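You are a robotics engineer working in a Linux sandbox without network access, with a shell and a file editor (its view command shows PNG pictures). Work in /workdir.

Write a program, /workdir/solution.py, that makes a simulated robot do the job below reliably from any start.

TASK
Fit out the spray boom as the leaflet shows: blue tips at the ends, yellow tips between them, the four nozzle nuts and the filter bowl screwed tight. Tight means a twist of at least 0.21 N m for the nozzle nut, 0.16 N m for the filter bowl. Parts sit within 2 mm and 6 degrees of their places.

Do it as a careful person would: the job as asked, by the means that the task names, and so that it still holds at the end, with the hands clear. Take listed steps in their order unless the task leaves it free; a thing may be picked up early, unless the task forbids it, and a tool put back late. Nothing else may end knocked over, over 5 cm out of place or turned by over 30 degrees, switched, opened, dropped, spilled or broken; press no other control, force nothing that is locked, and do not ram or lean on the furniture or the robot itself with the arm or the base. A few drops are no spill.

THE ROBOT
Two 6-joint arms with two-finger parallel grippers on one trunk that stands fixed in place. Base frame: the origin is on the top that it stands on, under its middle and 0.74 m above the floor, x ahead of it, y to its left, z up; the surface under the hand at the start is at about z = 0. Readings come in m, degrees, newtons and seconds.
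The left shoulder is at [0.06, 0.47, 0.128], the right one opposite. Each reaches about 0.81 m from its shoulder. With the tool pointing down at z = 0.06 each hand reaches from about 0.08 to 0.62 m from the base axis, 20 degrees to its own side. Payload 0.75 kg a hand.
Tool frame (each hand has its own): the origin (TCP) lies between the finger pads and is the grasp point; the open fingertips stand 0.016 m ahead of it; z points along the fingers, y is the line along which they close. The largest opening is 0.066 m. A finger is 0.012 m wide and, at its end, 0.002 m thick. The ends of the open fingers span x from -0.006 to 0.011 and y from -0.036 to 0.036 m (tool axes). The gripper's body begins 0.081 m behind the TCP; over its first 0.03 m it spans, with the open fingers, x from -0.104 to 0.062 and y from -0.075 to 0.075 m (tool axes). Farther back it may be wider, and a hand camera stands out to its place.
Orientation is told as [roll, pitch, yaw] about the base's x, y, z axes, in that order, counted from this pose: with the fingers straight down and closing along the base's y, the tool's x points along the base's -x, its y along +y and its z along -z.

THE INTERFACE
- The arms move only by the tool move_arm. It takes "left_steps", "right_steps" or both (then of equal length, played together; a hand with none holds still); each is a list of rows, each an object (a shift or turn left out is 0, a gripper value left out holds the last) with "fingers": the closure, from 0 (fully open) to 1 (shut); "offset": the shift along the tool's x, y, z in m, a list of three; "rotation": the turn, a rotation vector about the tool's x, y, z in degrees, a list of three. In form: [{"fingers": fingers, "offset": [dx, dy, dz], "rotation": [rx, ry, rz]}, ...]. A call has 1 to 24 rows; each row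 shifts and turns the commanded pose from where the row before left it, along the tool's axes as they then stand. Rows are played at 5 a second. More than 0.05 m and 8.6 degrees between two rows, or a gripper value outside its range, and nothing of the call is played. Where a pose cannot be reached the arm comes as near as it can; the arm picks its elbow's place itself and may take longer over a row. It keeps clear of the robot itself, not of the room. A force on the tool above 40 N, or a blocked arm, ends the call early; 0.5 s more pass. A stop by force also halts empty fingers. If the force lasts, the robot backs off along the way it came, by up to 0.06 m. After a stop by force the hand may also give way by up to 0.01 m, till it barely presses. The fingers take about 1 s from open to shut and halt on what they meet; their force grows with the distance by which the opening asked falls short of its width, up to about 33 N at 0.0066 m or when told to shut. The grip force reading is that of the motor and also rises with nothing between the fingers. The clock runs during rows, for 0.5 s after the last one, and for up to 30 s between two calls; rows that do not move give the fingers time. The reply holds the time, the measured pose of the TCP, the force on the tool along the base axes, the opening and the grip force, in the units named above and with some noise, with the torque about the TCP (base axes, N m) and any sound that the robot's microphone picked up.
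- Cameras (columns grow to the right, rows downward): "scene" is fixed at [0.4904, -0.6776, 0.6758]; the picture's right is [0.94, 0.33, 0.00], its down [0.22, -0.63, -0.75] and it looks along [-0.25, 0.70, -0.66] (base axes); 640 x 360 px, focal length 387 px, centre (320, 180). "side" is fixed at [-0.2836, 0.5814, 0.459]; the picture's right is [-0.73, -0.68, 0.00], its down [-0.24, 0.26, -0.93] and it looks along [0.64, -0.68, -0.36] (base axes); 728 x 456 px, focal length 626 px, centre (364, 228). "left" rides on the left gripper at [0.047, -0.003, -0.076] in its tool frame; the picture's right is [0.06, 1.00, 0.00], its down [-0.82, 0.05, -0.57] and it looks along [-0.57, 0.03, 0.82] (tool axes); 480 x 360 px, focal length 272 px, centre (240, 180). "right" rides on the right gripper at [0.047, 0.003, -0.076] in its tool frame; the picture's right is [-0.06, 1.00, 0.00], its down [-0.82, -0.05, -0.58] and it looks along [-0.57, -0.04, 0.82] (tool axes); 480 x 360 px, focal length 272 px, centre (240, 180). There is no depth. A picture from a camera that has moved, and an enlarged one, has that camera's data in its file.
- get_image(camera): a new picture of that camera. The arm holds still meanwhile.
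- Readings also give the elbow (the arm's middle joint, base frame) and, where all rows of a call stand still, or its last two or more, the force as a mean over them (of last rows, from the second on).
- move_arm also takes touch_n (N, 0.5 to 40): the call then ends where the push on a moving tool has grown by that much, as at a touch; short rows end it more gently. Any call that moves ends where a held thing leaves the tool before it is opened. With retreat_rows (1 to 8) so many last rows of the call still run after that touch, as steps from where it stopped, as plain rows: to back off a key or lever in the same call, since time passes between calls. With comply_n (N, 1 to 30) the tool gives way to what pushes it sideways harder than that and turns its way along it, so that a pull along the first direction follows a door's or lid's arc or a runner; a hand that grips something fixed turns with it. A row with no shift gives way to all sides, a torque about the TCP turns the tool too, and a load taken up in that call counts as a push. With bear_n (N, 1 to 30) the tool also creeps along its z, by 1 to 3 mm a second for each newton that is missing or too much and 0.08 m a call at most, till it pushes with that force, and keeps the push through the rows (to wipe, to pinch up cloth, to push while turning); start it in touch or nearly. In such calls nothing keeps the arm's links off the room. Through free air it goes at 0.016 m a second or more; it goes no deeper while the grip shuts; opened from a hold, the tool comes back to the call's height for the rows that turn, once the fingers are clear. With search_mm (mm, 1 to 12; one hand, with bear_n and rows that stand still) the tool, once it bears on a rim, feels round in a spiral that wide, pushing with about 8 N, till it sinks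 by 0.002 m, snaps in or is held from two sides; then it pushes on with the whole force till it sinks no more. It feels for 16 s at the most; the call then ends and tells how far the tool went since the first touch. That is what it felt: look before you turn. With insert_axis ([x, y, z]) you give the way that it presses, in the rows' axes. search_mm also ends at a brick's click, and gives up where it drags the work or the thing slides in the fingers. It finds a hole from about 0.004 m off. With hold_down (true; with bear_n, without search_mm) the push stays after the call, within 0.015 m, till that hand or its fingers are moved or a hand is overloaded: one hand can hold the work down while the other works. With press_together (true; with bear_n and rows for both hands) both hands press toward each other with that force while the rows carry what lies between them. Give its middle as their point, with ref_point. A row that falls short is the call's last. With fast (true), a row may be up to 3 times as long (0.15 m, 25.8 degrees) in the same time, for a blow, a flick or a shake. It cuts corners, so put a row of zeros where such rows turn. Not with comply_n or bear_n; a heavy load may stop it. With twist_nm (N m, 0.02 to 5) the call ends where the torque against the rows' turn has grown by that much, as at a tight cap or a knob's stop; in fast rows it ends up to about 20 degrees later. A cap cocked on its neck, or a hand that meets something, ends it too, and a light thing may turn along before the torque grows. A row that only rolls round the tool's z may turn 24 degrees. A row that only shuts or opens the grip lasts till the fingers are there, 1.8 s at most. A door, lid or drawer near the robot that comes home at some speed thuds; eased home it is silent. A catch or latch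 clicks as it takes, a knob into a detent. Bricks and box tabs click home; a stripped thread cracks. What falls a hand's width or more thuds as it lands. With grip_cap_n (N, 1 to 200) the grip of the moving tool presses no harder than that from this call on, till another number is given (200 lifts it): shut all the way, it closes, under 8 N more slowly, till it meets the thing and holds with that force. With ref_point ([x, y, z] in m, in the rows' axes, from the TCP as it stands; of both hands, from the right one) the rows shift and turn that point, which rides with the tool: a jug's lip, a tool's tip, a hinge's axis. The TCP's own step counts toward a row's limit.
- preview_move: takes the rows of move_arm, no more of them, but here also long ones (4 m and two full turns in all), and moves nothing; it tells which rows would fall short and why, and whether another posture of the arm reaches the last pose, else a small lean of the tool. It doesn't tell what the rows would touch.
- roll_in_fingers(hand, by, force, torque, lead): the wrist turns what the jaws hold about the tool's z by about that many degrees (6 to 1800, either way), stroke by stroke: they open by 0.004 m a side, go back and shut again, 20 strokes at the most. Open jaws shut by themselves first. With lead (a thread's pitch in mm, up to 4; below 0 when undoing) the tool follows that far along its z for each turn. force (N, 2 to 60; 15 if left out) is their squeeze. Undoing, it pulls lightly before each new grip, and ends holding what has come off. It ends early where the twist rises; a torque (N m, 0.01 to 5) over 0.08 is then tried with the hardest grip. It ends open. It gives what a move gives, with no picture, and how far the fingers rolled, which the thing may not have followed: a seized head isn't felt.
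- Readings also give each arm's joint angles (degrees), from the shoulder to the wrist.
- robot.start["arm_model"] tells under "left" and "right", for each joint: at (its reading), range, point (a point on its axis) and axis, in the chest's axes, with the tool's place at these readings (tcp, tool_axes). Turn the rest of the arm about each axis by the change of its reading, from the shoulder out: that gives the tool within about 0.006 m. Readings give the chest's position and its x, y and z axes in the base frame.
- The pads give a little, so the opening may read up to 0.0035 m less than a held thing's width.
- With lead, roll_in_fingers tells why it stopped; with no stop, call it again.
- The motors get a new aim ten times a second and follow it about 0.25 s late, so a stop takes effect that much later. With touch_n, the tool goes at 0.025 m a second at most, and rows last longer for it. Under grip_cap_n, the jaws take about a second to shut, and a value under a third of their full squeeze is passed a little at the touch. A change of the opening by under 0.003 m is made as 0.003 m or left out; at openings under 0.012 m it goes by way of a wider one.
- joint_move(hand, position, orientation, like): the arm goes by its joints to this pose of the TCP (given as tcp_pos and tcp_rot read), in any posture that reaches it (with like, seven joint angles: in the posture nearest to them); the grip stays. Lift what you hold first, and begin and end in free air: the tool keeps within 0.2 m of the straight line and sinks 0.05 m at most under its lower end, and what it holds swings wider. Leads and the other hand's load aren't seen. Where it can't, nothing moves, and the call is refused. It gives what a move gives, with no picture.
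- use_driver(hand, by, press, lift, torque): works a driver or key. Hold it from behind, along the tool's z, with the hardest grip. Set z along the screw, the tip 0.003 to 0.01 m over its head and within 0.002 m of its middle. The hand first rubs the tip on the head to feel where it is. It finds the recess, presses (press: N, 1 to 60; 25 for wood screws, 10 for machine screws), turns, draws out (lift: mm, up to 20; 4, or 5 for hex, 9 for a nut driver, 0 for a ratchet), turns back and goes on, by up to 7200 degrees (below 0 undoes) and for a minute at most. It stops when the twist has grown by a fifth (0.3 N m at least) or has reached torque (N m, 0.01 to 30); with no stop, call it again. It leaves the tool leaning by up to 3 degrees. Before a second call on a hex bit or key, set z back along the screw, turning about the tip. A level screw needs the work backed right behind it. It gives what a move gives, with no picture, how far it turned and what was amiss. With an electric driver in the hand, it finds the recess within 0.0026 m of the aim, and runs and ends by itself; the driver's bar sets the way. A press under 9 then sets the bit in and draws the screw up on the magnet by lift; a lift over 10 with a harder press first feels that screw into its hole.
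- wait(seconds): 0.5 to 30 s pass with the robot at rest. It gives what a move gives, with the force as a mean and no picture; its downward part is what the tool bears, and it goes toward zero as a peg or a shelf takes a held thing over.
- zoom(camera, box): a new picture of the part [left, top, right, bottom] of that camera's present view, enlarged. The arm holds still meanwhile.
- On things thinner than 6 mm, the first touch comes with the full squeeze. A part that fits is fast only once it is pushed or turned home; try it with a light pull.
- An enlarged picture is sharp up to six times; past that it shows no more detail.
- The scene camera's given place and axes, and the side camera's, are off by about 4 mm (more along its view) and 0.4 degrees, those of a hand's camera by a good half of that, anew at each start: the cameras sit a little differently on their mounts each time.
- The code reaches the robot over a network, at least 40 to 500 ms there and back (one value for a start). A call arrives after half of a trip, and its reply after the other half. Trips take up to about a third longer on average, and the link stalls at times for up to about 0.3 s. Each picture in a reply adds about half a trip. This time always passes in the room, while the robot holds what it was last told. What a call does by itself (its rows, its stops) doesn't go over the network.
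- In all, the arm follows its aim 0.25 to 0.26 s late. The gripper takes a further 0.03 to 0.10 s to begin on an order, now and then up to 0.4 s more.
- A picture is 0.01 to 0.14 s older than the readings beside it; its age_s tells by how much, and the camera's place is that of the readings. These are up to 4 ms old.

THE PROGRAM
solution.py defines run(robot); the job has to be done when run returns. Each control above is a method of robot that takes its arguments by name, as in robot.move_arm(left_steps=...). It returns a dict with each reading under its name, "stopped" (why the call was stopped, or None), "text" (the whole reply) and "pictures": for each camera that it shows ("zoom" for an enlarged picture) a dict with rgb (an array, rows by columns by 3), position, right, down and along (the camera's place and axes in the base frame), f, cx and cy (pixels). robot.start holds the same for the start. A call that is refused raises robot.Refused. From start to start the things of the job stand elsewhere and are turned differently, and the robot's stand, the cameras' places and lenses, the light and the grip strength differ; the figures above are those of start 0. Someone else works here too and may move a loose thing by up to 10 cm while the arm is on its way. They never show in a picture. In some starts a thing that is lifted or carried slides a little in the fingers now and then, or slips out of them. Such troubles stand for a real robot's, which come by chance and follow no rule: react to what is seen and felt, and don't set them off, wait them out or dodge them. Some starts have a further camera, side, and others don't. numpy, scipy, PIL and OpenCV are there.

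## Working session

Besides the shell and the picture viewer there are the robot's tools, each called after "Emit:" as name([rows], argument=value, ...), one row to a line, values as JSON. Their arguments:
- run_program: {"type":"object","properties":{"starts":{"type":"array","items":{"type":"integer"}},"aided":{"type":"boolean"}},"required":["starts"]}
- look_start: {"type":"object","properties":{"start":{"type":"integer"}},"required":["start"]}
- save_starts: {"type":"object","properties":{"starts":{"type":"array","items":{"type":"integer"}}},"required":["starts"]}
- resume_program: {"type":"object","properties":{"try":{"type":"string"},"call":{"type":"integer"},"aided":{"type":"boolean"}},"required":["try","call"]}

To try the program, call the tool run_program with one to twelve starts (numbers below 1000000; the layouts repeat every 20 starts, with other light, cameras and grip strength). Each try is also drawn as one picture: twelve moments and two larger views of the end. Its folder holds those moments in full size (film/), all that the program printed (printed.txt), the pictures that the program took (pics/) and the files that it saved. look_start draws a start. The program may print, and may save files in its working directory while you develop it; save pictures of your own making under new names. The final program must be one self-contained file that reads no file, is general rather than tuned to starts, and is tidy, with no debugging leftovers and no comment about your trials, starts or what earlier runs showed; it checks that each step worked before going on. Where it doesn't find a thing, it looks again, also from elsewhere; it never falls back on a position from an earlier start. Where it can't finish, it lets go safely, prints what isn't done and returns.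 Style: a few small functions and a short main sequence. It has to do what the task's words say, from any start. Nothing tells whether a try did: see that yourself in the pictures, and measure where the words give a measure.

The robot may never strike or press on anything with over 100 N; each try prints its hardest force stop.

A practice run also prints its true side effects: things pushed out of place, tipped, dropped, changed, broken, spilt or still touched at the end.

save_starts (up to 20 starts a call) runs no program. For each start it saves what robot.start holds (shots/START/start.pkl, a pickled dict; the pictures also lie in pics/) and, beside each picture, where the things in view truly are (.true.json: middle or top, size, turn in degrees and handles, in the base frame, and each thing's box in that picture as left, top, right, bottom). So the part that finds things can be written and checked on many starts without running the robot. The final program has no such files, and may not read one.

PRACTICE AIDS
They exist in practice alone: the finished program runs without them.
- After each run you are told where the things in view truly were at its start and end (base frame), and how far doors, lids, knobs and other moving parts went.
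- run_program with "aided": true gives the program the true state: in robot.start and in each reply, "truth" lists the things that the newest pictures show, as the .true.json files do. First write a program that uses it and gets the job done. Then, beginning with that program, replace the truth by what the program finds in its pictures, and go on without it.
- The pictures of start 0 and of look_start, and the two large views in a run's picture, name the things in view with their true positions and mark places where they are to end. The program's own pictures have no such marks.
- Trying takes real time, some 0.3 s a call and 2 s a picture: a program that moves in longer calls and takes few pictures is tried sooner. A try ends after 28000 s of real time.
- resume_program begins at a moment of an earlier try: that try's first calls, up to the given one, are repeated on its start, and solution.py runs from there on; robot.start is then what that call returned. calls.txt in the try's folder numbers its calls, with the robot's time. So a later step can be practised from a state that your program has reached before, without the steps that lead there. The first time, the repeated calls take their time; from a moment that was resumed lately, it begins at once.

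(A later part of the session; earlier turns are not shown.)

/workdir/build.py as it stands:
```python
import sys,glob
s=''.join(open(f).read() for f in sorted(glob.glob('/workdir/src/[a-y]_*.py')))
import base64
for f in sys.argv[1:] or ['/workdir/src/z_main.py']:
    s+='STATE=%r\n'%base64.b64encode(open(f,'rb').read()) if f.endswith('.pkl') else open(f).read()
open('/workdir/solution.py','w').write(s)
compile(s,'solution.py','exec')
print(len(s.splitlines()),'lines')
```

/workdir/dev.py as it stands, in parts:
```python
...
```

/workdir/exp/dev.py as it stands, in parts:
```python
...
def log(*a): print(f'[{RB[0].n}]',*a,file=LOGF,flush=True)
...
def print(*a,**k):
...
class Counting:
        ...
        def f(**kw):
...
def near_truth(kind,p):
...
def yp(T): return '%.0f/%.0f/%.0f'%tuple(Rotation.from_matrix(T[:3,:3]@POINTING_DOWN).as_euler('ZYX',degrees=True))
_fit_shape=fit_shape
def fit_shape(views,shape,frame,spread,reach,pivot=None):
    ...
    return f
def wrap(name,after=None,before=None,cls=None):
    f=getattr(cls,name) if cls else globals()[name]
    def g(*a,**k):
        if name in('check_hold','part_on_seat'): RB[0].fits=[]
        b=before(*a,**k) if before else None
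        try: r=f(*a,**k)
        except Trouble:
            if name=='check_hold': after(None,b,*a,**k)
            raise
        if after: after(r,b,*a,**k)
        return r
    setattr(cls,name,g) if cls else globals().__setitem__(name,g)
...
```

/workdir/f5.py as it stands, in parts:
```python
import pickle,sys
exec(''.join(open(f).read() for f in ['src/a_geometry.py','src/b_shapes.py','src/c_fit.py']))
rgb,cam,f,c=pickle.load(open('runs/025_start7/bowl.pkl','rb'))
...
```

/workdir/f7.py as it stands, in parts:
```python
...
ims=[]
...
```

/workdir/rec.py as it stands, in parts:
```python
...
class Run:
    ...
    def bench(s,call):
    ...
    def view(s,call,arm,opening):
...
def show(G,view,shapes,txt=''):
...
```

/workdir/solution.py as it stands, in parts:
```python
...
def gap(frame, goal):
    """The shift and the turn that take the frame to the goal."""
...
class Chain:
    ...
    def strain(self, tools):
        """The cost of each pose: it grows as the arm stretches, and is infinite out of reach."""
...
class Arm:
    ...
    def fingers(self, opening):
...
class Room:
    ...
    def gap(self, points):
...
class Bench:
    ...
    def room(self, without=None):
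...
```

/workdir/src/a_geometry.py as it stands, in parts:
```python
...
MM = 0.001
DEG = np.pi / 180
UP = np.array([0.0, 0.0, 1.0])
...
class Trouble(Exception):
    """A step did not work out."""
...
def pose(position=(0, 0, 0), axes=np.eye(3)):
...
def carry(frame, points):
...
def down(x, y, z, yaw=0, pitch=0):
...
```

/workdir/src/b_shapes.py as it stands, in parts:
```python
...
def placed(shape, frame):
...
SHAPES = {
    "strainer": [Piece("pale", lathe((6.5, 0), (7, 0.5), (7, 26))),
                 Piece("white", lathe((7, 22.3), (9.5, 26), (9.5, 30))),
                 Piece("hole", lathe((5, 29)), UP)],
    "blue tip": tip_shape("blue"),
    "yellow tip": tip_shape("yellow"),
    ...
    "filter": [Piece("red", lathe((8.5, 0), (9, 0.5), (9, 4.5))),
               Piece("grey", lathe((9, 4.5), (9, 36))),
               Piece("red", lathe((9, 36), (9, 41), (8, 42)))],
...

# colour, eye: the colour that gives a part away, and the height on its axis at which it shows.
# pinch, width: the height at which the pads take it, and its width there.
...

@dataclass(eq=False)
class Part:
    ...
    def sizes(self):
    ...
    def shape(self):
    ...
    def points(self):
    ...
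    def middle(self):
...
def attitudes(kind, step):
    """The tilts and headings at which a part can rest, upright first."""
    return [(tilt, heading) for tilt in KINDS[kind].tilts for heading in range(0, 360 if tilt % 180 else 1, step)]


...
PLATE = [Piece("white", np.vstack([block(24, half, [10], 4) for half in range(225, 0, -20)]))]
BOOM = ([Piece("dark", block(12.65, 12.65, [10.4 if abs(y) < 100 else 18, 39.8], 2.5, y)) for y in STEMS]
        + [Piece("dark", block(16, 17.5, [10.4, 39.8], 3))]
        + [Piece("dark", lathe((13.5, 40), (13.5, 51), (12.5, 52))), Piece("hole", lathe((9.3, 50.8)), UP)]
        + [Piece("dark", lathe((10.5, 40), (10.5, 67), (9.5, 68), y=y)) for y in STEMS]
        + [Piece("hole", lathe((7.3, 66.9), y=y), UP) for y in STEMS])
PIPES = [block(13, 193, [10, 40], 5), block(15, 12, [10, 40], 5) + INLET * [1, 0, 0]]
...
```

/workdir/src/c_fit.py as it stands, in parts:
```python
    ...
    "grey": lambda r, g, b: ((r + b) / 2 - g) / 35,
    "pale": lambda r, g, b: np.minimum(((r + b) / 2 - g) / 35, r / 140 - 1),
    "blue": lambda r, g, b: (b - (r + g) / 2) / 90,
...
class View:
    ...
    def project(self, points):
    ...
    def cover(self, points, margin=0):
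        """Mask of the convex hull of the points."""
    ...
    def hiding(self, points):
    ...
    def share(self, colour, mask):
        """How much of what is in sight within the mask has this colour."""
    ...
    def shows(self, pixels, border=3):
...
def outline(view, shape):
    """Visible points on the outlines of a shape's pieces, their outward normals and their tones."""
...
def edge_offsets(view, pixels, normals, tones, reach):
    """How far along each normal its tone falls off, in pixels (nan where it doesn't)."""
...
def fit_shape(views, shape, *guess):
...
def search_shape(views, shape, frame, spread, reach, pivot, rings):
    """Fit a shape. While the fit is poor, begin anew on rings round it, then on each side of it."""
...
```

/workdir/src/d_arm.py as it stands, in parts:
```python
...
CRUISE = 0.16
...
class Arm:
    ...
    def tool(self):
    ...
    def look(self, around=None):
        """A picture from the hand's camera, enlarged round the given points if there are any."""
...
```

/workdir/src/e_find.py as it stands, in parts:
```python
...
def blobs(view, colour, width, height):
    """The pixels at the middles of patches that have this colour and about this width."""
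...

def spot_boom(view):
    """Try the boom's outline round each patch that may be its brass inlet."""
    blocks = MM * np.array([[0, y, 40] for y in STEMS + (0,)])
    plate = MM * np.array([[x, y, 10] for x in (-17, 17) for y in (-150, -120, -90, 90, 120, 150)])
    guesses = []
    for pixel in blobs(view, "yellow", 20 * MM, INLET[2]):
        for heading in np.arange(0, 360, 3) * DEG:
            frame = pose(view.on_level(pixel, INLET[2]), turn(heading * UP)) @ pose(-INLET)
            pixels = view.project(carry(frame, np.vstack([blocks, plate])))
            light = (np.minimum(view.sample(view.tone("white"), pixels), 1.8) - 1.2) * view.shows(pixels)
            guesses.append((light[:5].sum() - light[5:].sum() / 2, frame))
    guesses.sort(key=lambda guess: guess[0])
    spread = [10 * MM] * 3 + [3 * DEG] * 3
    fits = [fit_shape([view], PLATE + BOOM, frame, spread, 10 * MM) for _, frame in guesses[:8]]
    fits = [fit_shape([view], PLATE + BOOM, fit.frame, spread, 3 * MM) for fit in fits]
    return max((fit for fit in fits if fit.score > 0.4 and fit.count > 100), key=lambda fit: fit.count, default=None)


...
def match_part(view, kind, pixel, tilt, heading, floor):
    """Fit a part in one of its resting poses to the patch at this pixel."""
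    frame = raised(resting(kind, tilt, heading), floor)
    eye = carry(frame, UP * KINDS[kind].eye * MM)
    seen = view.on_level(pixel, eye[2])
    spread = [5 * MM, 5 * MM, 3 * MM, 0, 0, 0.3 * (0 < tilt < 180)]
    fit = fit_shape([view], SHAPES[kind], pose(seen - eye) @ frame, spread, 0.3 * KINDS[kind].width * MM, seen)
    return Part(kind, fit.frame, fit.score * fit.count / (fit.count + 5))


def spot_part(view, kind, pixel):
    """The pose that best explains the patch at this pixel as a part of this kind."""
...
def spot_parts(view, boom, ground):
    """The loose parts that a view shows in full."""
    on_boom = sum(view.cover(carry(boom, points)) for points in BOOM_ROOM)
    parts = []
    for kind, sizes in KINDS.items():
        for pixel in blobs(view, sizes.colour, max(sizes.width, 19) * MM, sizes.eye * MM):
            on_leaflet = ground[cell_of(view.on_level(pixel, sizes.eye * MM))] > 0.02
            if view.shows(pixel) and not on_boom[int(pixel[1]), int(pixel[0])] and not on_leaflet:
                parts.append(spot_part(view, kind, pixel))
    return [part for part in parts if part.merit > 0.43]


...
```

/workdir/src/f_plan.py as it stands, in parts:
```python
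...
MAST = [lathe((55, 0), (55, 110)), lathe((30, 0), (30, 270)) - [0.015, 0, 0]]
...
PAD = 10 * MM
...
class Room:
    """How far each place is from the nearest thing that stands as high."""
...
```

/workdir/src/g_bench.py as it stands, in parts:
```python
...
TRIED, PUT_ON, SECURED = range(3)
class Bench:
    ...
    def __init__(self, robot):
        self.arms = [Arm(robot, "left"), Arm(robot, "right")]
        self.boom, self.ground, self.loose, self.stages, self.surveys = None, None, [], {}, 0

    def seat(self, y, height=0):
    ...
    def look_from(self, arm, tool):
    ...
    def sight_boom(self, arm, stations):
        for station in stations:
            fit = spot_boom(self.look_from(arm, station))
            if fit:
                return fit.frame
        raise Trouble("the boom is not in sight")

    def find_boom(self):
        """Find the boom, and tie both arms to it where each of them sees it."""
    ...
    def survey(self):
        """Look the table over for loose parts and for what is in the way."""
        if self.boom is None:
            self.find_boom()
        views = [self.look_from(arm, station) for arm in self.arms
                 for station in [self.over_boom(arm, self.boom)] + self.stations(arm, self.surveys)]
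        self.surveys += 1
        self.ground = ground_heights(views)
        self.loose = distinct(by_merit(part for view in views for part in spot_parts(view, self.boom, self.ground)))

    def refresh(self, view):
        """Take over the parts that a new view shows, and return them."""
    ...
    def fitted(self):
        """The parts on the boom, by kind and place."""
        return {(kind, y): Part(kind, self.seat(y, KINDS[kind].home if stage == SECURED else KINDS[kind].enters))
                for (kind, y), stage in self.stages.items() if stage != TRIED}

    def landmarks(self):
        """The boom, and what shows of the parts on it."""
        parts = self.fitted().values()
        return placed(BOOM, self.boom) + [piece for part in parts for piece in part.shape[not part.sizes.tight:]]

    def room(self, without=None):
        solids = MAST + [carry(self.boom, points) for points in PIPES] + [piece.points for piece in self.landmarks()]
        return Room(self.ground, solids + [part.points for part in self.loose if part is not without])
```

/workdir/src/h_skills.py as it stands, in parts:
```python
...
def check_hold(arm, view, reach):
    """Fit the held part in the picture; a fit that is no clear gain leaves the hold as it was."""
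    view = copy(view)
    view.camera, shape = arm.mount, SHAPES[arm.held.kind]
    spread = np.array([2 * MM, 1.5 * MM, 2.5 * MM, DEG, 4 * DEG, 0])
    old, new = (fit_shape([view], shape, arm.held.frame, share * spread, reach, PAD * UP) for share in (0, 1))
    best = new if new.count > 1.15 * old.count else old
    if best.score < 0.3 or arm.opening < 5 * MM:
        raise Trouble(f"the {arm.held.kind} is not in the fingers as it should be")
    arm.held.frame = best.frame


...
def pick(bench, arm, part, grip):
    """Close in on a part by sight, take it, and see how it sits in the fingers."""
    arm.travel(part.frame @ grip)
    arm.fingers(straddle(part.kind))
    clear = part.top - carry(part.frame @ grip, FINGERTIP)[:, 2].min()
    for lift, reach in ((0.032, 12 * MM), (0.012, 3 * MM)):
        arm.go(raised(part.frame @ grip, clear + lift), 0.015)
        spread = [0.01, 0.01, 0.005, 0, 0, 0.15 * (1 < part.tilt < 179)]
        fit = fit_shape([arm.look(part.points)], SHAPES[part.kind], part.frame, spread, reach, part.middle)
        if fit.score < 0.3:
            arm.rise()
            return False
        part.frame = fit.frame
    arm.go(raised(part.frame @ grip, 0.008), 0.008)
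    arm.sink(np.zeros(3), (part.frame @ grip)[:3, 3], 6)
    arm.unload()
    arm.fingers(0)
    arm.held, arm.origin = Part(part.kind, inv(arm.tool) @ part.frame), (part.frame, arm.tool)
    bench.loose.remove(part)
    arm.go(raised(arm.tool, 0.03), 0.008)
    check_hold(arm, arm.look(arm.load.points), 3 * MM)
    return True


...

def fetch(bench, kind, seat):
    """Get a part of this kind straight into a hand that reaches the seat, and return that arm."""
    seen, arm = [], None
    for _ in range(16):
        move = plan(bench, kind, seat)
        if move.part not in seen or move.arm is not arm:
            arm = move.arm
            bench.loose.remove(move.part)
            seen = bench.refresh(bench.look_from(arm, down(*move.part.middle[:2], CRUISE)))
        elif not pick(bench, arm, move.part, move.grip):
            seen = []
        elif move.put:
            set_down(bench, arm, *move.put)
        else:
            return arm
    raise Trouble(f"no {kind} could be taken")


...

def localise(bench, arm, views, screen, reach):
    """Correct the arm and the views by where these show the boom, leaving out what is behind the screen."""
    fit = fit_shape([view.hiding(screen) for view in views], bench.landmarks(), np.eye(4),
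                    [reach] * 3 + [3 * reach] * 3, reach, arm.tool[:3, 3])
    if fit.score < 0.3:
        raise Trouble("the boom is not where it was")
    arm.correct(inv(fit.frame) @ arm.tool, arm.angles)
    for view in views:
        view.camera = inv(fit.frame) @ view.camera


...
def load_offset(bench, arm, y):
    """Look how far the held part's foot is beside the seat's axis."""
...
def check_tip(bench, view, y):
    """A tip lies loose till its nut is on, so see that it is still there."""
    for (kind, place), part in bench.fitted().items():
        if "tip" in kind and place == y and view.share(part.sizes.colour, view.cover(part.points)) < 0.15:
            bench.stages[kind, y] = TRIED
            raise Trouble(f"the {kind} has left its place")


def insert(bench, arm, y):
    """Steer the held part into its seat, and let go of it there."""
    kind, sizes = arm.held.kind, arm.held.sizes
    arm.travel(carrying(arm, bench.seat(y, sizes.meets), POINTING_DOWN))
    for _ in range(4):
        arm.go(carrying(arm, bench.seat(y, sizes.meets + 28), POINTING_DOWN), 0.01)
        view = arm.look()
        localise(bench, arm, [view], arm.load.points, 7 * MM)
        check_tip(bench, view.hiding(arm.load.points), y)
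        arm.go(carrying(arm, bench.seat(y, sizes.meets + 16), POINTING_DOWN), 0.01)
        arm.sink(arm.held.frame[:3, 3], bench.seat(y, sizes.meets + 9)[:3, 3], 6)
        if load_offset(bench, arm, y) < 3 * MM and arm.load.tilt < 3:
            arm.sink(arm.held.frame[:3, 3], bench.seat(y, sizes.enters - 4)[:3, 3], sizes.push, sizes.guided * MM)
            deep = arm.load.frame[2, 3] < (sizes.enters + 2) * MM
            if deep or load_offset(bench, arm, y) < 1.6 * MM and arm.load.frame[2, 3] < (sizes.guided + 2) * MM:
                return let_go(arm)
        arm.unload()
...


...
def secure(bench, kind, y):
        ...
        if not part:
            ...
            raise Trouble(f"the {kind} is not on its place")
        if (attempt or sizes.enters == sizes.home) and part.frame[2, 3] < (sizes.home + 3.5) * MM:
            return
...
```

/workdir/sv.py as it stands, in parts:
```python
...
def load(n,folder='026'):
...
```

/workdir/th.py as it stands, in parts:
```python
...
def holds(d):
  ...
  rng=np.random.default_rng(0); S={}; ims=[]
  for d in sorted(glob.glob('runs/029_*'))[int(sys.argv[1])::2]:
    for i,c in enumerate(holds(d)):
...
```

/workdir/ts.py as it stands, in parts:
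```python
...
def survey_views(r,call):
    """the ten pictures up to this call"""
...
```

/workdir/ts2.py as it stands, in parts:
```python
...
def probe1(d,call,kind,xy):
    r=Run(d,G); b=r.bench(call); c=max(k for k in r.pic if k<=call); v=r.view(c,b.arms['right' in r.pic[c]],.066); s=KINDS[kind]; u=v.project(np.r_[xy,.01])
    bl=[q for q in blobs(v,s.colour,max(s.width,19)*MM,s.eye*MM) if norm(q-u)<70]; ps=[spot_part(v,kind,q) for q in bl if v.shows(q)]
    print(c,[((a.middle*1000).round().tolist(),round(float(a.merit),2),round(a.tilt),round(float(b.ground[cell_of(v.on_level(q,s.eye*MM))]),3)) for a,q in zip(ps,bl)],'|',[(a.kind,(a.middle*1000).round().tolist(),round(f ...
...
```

View /workdir/v/a.png

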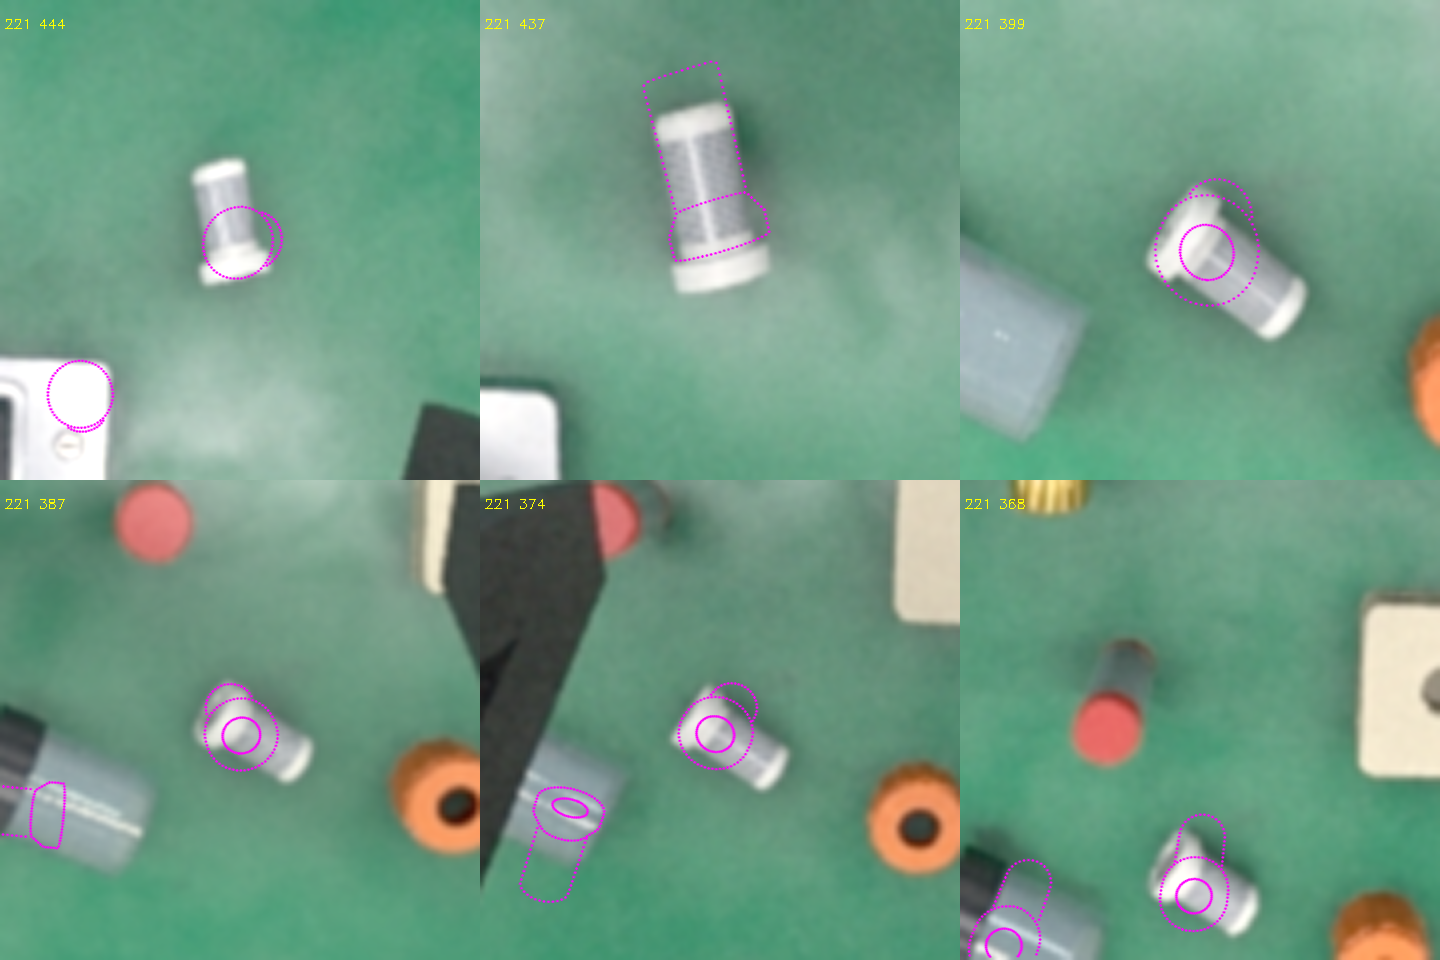

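```bash
cd /workdir && cp old/src3/b_shapes.py src/b_shapes.py && python3 - <<'EOF'
p='src/b_shapes.py'; s=open(p).read()
a=s.index('# colour, eye:'); b=s.index('@dataclass')
s=s[:a]+'''# colour: what gives a part away. pinch, width: the height at which the pads take it, and its width there.
# eyes: for each tilt at which it can rest on the table, the height on its axis at which that colour shows.
# meets, guided, aim, rests, home: its foot's heights where it first passes something on the boom,
#     where the boom begins to guide it, where the hand takes it, where it stays, and where it is fitted.
#     A nut is let go above its thread, to slide down its tip and centre itself.
# push: the force in N with which it is put in while it is held.
# press: the fingers' opening for pressing it home. tight: the twist in N m, if it is screwed on.
Kind = namedtuple("Kind", "colour pinch width eyes meets guided aim rests home push press tight")
KINDS = {
    "strainer": Kind("white", 26, 19, {0: 29, 85: 22, 180: 10}, 68, 67, 56, 65, 43, 8, 12.5, 0),
    "blue tip": Kind("blue", 16, 12, {0: 9, 108: 9}, 73, 72, 65, 69, 69, 12, 0, 0),
    "yellow tip": Kind("yellow", 16, 12, {0: 9, 108: 9}, 73, 72, 65, 69, 69, 12, 0, 0),
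    "red tip": Kind("red", 16, 12, {0: 9}, 73, 72, 65, 69, 69, 12, 0, 0),
    "nut": Kind("orange", 11, 29, {0: 12, 90: 10, 180: 8}, 88, 74, 72, 65, 59, 5, 0, 0.21),
    "filter": Kind("red", 34, 18, {0: 40, 90: 39}, 52, 51, 43, 47, 44, 15, 0, 0),
    "bowl": Kind("glass", 35, 33, {0: 30, 92: 30, 180: 30}, 86, 53, 44, 48, 41, 5, 0, 0.16),
}


'''+s[b:]
s=s.replace("for tilt in KINDS[kind].tilts for","for tilt in KINDS[kind].eyes for")
open(p,'w').write(s)
p='src/e_find.py'; s=open(p).read()
s=s.replace("UP * KINDS[kind].eye * MM","UP * KINDS[kind].eyes[tilt] * MM").replace("sizes.eye * MM","sizes.eyes[0] * MM")
open(p,'w').write(s)
EOF
sed -i 's/s\.eye\*MM/s.eyes[0]*MM/g' ts.py ts2.py; python3 ts2.py 221:444:strainer:150:200 221:437:strainer:150:200 221:399:strainer:372:-10 221:387:strainer:372:-10 221:374:strainer:372:-10 221:368:strainer:372:-10 | cut -d'|' -f2; export OMP_NUM_THREADS=1; python3 sp.py "range(100,120)" 2>&1 | cut -c1-250
```

```text
 [('strainer', [155.0, 199.0, 9.0], 0.91)]
 [('strainer', [153.0, 200.0, 9.0], 0.78)]
 [('strainer', [372.0, -13.0, 8.0], 0.9)]
 [('strainer', [371.0, -15.0, 10.0], 0.79), ('bowl', [395.0, -54.0, 15.0], 0.89)]
 [('strainer', [372.0, -16.0, 9.0], 0.89)]
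 [('strainer', [369.0, -18.0, 9.0], 0.71)]
strainer true 169 [0.52 0.71 0.82 0.87] best per part [0.   0.   0.65 0.75] err [ 3.61 14.48 21.52] wrong tilt 0
    false 11 [(0.79, 1.0), (0.52, 0.9), (0.52, 0.5), (0.48, 0.5), (0.46, 0.5), (0.45, 0.5), (0.44, 0.5), (0.44, 0.6), (0.44, 0.6), (0.44, 0.6)]
blue tip true 105 [0.6  0.65 0.77 0.79] best per part [0.   0.   0.68 0.75] err [ 5.17 12.35 15.19] wrong tilt 0
    false 4 [(0.8, 0.0), (0.77, 0.0), (0.69, 0.0), (0.68, 0.0)]
yellow tip true 104 [0.44 0.59 0.75 0.83] best per part [0.   0.   0.44 0.52] err [ 4.94 11.69 13.99] wrong tilt 0
    false 6 [(0.86, 0.0), (0.76, 0.0), (0.72, 0.0), (0.63, 0.6), (0.56, 0.5), (0.47, 0.0)]
red tip true 90 [0.44 0.56 0.7  0.78] best per part [0.   0.   0.   0.47] err [ 6.05 12.01 14.35] wrong tilt 0
    false 10 [(0.77, 0.0), (0.46, 1.0), (0.46, 1.0), (0.46, 0.9), (0.45, 0.9), (0.45, 1.0), (0.45, 1.0), (0.43, 0.9), (0.43, 1.0), (0.43, 0.9)]
nut true 198 [0.65 0.78 0.83 0.91] best per part [0.78 0.79 0.8  0.8 ] err [ 4.22 15.65 26.36] wrong tilt 0
    false 0 []
filter true 41 [0.47 0.48 0.53 0.63] best per part [0.   0.47 0.5  0.51] err [ 1.47 10.02 26.96] wrong tilt 0
    false 0 []
bowl true 36 [0.48 0.59 0.71 0.79] best per part [0.   0.62 0.69 0.71] err [ 3.32  7.71 13.86] wrong tilt 1
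    false 1 [(0.53, 1.0)]
[11, 10, 10, 15, 14, 9, 14, 9, 10, 12, 10, 8, 11, 10, 9, 10, 11, 11, 9, 11]
100 red spray tip [0.366, -0.355, 0.016] 0 0.47
102 yellow spray tip [0.192, -0.226, 0.016] 0 0.44
103 line filter [0.227, 0.007, 0.021] 0 0
107 tip strainer [0.148, 0.203, 0.015] 0 0
113 blue spray tip [0.215, -0.29, 0.016] 0 0
113 tip strainer [0.244, -0.047, 0.015] 0 0
113 yellow spray tip [0.259, -0.204, 0.016] 0 0
113 yellow spray tip [0.276, -0.267, 0.016] 0 0
113 blue spray tip [0.298, -0.224, 0.016] 0 0
113 filter bowl [0.189, -0.065, 0.025] 0 0
113 red spray tip [0.255, -0.309, 0.016] 0 0
113 red spray tip [0.237, -0.247, 0.016] 0 0
114 line filter [0.212, -0.023, 0.021] 0 0.47
116 line filter [0.236, 0.048, 0.021] 0 0.5
118 red spray tip [0.203, -0.266, 0.016] 0 0
```

```bash
cd /workdir && cat > tf.py <<'EOF'
from ts import *
def marks(v,part,tag):
    p,n,t=outline(v,part.shape); px=v.project(p); off=edge_offsets(v,px,n,t,2.5); k=6; x,y=np.clip(v.project(part.points.mean(0)).astype(int),40,[440,320])
    im=cv2.resize(show(G,v,[])[y-40:y+40,x-40:x+40],None,fx=k,fy=k,interpolation=cv2.INTER_CUBIC)
    for u,o,nn in zip(px,off,n):
        q=((u-[x-40,y-40])*k).astype(int).tolist(); cv2.circle(im,q,2,(255,0,0) if abs(o)<1 else (0,255,255) if o==o else (255,0,255),-1)
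    cv2.putText(im,tag,(4,20),0,.6,(0,255,255),1); return im
kind=sys.argv[1]; ims=[]; M=[]
for d in sorted(glob.glob('runs/029_*')):
    r=Run(d,G); b,V=survey_views(r,r.cks[0]); f=[p for p in b.loose if p.kind==kind]
    if not f: print(d,'none'); continue
    s=KINDS[kind]; got=[]
    for c,v in V:
        u=v.project(f[0].middle)
        got+=[(spot_part(v,kind,q),v) for q in blobs(v,s.colour,max(s.width,19)*MM,s.eyes[0]*MM) if norm(q-u)<20 and v.shows(q)]
    got=[g for g in got if g[0].merit>0]; M.append([round(float(g[0].merit),2) for g in got]); p,v=min(got,key=lambda g:g[0].merit); ims.append(marks(v,p,f'{d[-3:]} {p.merit:.2f}'))
print(M); cv2.imwrite('v/a.png',np.vstack([np.hstack(ims[i:i+4]) for i in(0,4)]))
EOF
python3 tf.py filter
```

```text
[[0.69, 0.62, 0.65, 0.54], [0.68, 0.55, 0.62, 0.51], [0.55, 0.61], [0.52, 0.55], [0.8, 0.73, 0.79], [0.8, 0.76, 0.55], [0.63], [0.63, 0.48, 0.63, 0.52], [0.52], [0.77, 0.74, 0.54], [0.74, 0.73, 0.67], [0.79, 0.67, 0.6, 0.64]]
```

View /workdir/v/a.png

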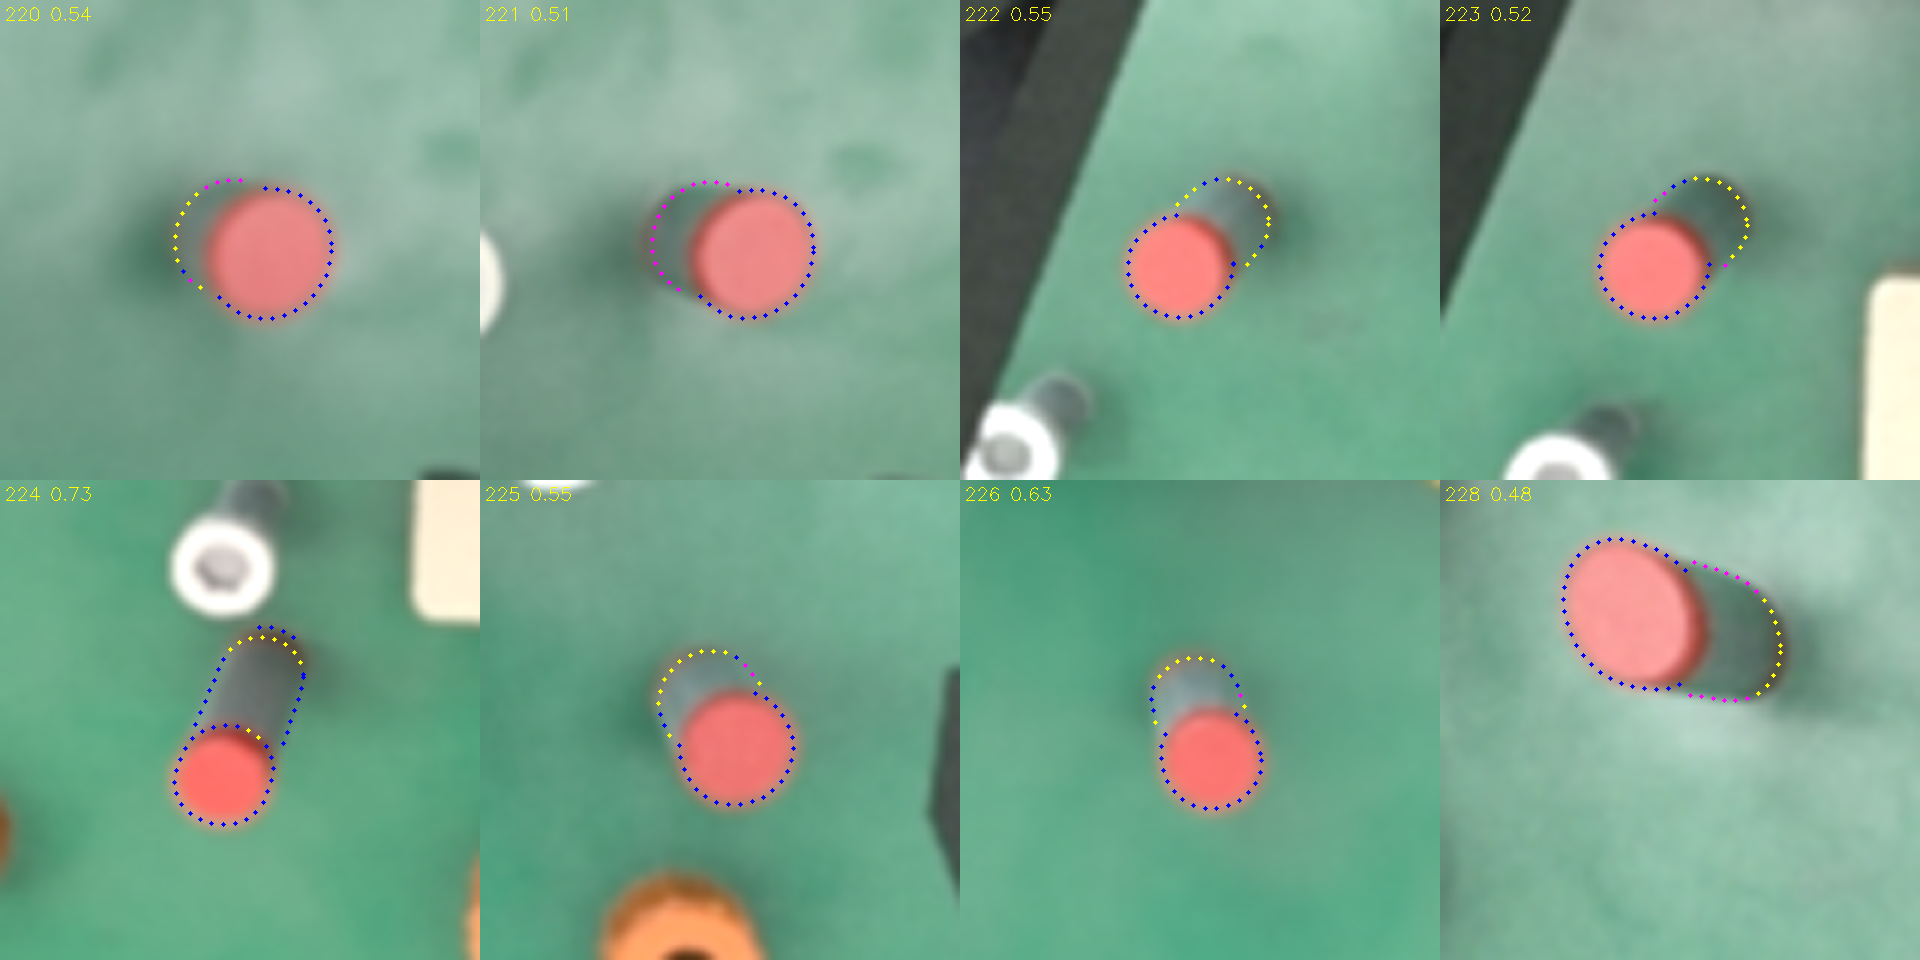

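```bash
cd /workdir && sed -i 's/Piece("grey", lathe((9, 4.5), (9, 36))),/Piece("mesh", lathe((9, 4.5), (9, 36))),/' src/b_shapes.py && sed -i 's|^    "pale": lambda|    "mesh": lambda r, g, b: ((r + b) / 2 - g) / 35 - np.minimum(g, 160) / 50,\n    "pale": lambda|' src/c_fit.py && python3 tf.py filter; cat > th2.py <<'EOF'
from th import *
kind=sys.argv[1]; out=[]
for d in sorted(glob.glob('runs/029_*')):
    if '>>> The boom is fitted' not in open(d+'/log.txt').read() and '230' not in d: continue
    for c in holds(d):
        if c['kind']==kind:
            f=search_shape([c['view']],SHAPES[kind],c['frame'],np.array([2*MM,1.5*MM,2.5*MM,2*DEG,4*DEG,0]),3*MM,PAD*UP,0)
            out.append(f"{c['old']:.2f}>{f.score:.2f} t{Part(kind,c['tool']@f.frame).tilt:.1f}/{c['true']}")
print(*out,sep=' | ')
EOF
python3 th2.py filter
```

```text
[[0.63, 0.73, 0.58, 0.59], [0.57, 0.69, 0.62, 0.63], [0.57, 0.5], [0.68, 0.69], [0.66, 0.63, 0.7], [0.68, 0.64, 0.52], [0.55], [0.58, 0.74, 0.51, 0.49], [0.7], [0.67, 0.75, 0.5], [0.72, 0.71, 0.68], [0.76, 0.59, 0.73, 0.71]]
0.76>0.73 t2.3/3 | 0.70>0.70 t0.2/0 | 0.74>0.76 t0.3/0 | 0.67>0.67 t1.0/1 | 0.78>0.72 t0.2/0 | 0.66>0.66 t0.3/1 | 0.77>0.74 t1.4/1 | 0.66>0.66 t0.2/1 | 0.76>0.74 t0.7/0 | 0.68>0.68 t0.4/0 | 0.77>0.75 t0.9/1 | 0.70>0.70 t0.8/1
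```

```bash
cd /workdir && sed -i 's/Piece("mesh", lathe((9, 4.5), (9, 36))),/Piece("grey", lathe((9, 4.5), (9, 36))),/' src/b_shapes.py && sed -i '/^    "mesh": lambda/d' src/c_fit.py && python3 - <<'EOF'
def sub(p,*pairs):
    s=open(p).read()
    for a,b in pairs:
        assert s.count(a)==1,(p,a,s.count(a))
        s=s.replace(a,b)
    open(p,'w').write(s)
sub('src/h_skills.py',
('''    spread = np.array([2 * MM, 1.5 * MM, 2.5 * MM, DEG, 4 * DEG, 0])
    old, new = (fit_shape([view], shape, arm.held.frame, share * spread, reach, PAD * UP) for share in (0, 1))
''','''    old = fit_shape([view], shape, arm.held.frame, np.zeros(6), reach)
    new = search_shape([view], shape, arm.held.frame, [2 * MM, 1.5 * MM, 2.5 * MM, 2 * DEG, 4 * DEG, 0], reach, PAD * UP, 0)
'''),
('''    for lift, reach in ((0.032, 12 * MM), (0.012, 3 * MM)):
''','''    for lift, reach, rings in ((0.032, 8 * MM, 2), (0.012, 3 * MM, 0)):
'''),
('''        spread = [0.01, 0.01, 0.005, 0, 0, 0.15 * (1 < part.tilt < 179)]
        fit = fit_shape([arm.look(part.points)], SHAPES[part.kind], part.frame, spread, reach, part.middle)
''','''        view, spread = arm.look(part.points), [8 * MM, 8 * MM, 5 * MM, 0, 0, 0.15 * (1 < part.tilt < 179)]
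        fit = search_shape([view], SHAPES[part.kind], part.frame, spread, reach, part.middle, rings)
'''),
('''            seen = bench.refresh(bench.look_from(arm, down(*move.part.middle[:2], CRUISE)))
''','''            x, y, _ = move.part.middle - arm.chain.shoulder
            seen = bench.refresh(bench.look_from(arm, down(*move.part.middle[:2], CRUISE, np.arctan2(y, x) / DEG)))
'''),
('''def localise(bench, arm, views, screen, reach):
    """Correct the arm and the views by where these show the boom, leaving out what is behind the screen."""
    fit = fit_shape([view.hiding(screen) for view in views], bench.landmarks(), np.eye(4),
                    [reach] * 3 + [3 * reach] * 3, reach, arm.tool[:3, 3])
    if fit.score < 0.3:
        raise Trouble("the boom is not where it was")
''','''def localise(bench, arm, views, screen, reach):
    """Correct the arm and the views by where these show the boom, leaving out what is behind the screen."""
    fit = search_shape([view.hiding(screen) for view in views], placed(bench.landmarks(), bench.boom), np.eye(4),
                       [reach] * 3 + [3 * reach] * 3, reach, arm.tool[:3, 3], 2 * (len(views) == 1))
    if fit.score < 0.4:
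        bench.boom = None
        raise Trouble("the boom is not where it was")
'''),
('''    for (kind, place), part in bench.fitted().items():
        if "tip" in kind and place == y and view.share(part.sizes.colour, view.cover(part.points)) < 0.15:
            bench.stages[kind, y] = TRIED
            raise Trouble(f"the {kind} has left its place")
''','''    for (kind, place), part in bench.fitted().items():
        if "tip" in kind and place == y:
            if view.share(part.sizes.colour, view.cover(carry(bench.boom, part.points))) < 0.15:
                bench.stages[kind, y] = TRIED
                raise Trouble(f"the {kind} has left its place")
'''),
('bench.seat(y, sizes.enters - 4)','bench.seat(y, sizes.aim)'),
('''            deep = arm.load.frame[2, 3] < (sizes.enters + 2) * MM
            if deep or load_offset(bench, arm, y) < 1.6 * MM and arm.load.frame[2, 3] < (sizes.guided + 2) * MM:
''','''            deep = arm.load.frame[2, 3] < (sizes.rests + 2) * MM
            if deep or load_offset(bench, arm, y) < 1.6 * MM and arm.load.frame[2, 3] < (sizes.guided + 2) * MM:
'''),
('sizes.enters == sizes.home','sizes.rests == sizes.home'),
)
sub('src/g_bench.py',
('''        """The parts on the boom, by kind and place."""
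        return {(kind, y): Part(kind, self.seat(y, KINDS[kind].home if stage == SECURED else KINDS[kind].enters))
                for (kind, y), stage in self.stages.items() if stage != TRIED}
''','''        """The parts on the boom, by kind and place, in the boom's frame."""
        return {(kind, y): Part(kind, pose(MM * np.r_[0, y, KINDS[kind].home if stage == SECURED else KINDS[kind].rests]))
                for (kind, y), stage in self.stages.items() if stage != TRIED}
'''),
('''        parts = self.fitted().values()
        return placed(BOOM, self.boom) + [piece for part in parts for piece in part.shape[not part.sizes.tight:]]
''','''        return BOOM + [piece for part in self.fitted().values() for piece in part.shape[not part.sizes.tight:]]
'''),
('''        solids = MAST + [carry(self.boom, points) for points in PIPES] + [piece.points for piece in self.landmarks()]
        return Room(self.ground, solids + [part.points for part in self.loose if part is not without])
''','''        boom = [carry(self.boom, points) for points in PIPES + [piece.points for piece in self.landmarks()]]
        return Room(self.ground, MAST + boom + [part.points for part in self.loose if part is not without])
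'''),
('spot_boom(self.look_from(arm, station))','spot_boom(self.look_from(arm, station), PLATE + self.landmarks())'),
)
sub('src/e_find.py',
('def spot_boom(view):','def spot_boom(view, shape):'),
('fit_shape([view], PLATE + BOOM, frame, spread','fit_shape([view], shape, frame, spread'),
('fit_shape([view], PLATE + BOOM, fit.frame','fit_shape([view], shape, fit.frame'),
)
EOF
sed -n '/^def search_shape/,/return best/p' src/c_fit.py
```

```text
def search_shape(views, shape, frame, spread, reach, pivot, rings):
    """Fit a shape. While the fit is poor, begin anew on rings round it, then on each side of it."""
    grid = [[x, y, 0, 0, 0, 0] for x in range(-rings, rings + 1) for y in range(-rings, rings + 1) if x or y]
    sides = 1.2 * np.vstack([np.eye(6), -np.eye(6)])[np.tile(spread, 2) > 0]
    best = fit_shape(views, shape, frame, spread, reach, pivot)
    for starts, good in ((sides, 0.8), (grid, 0.6), (sides, 0.6)):
        if best.score < good:
            fits = [fit_shape(views, shape, frame, spread, reach, pivot, best.change + np.multiply(start, spread))
                    for start in starts]
            best = max(fits + [best], key=lambda fit: fit.count * (1.08 if fit is best else 1))
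    return best
```

```bash
cd /workdir && python3 - <<'EOF'
def sub(p,*pairs):
    s=open(p).read()
    for a,b in pairs:
        assert s.count(a)==1,(p,a,s.count(a))
        s=s.replace(a,b)
    open(p,'w').write(s)
sub('src/h_skills.py',
('''            x, y, _ = move.part.middle - arm.chain.shoulder
            seen = bench.refresh(bench.look_from(arm, down(*move.part.middle[:2], CRUISE, np.arctan2(y, x) / DEG)))
''','''            seen = bench.refresh(bench.look_from(arm, lookout(arm, move.part)))
'''),
('''def fetch(bench, kind, seat):''','''def lookout(arm, part):
    """The pose for a look at a part. A hand that cannot get over it faces it, to see it between the fingers."""
    x, y, _ = part.middle - arm.chain.shoulder
    over = down(*part.middle[:2], CRUISE)
    return over if np.isfinite(arm.chain.strain(over)) else down(*over[:3, 3], np.arctan2(y, x) / DEG)


def fetch(bench, kind, seat):'''))
s=open('exp/dev.py').read()
a=s.index('_fit_shape=fit_shape'); b=s.index('def wrap(')
s=s[:a]+'''_fit_shape=fit_shape; _search_shape=search_shape
def fit_shape(views,shape,*a):
    f=_fit_shape(views,shape,*a)
    if sys._getframe(1).f_code.co_name in('<genexpr>','check_hold'): RB[0].fits.append((f,views,shape))
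    return f
def search_shape(views,shape,frame,spread,reach,pivot,rings):
    f=_search_shape(views,shape,frame,spread,reach,pivot,rings); fr=sys._getframe(1); who=fr.f_code.co_name
    if who in('pick','localise'):
        d=[show(v,[placed(shape,f.frame)],f'{who} {f.score:.2f}') for v in views]
        log('   fit',who,f.change[:3]*1000,f.change[3:]/DEG,f'{f.score:.2f}',f.count,*d,*((f.frame[:3,3]*1000,near_truth(fr.f_locals['part'].kind,f.frame[:3,3])) if who=='pick' else ()))
    else: RB[0].fits.append((f,views,shape))
    return f
'''+s[b:]
open('exp/dev.py','w').write(s)
EOF
cat > tq.py <<'EOF'
from tl import *
# boom finding on a boom with parts fitted
for n,call in((230,1649),(223,1429),(228,822),(220,337)):
    r=Run(f'runs/029_start{n}',G); b=r.bench(call); out=[]
    for c in [c for c in sorted(r.pic) if c<=call][-10:]:
        v=r.view(c,b.arms['right' in r.pic[c]],.066); f=spot_boom(v,PLATE+b.landmarks())
        out.append('-' if not f else f'{f.score:.2f}/{f.count}/{norm(gap(f.frame,b.boom)[:3])*1000:.0f}')
    print(n,*out)
b.room()
EOF
python3 tq.py; python3 build.py src/z_main.py exp/dev.py; python3 -m pyflakes solution.py 2>&1 | head
```

```text
230 - - - - - - 0.49/137/6 - - -
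223 0.64/346/2 0.41/186/7 - - - - - - - -
228 - 0.70/247/4 - - - 0.41/185/10 0.77/382/5 - - -
220 0.76/318/3 0.73/199/3 - - 0.86/126/3 0.62/263/2 0.66/204/18 - - 0.61/211/11
1361 lines
python3.13: No module named pyflakes
```

```bash
cd /workdir && cat > ed.py <<'EOF'
def sub(p,*pairs):
    p='/workdir/src/'+p; s=open(p).read()
    for a,b in pairs:
        assert s.count(a)==1,(p,a,s.count(a))
        s=s.replace(a,b)
    open(p,'w').write(s)
EOF
python3 - <<'EOF'
from ed import sub
sub('h_skills.py',("        bench.boom = None\n","        bench.astray = True\n"))
sub('g_bench.py',("        self.boom, self.ground, self.loose, self.stages, self.surveys = None, None, [], {}, 0\n",
"        self.boom, self.ground, self.loose, self.stages = None, None, [], {}\n        self.surveys, self.astray = 0, False\n"),
("        if self.boom is None:\n            self.find_boom()\n","        if self.boom is None or self.astray:\n            self.astray = False\n            self.find_boom()\n"))
EOF
python3 build.py src/z_main.py exp/dev.py
```

```text
1363 lines
```

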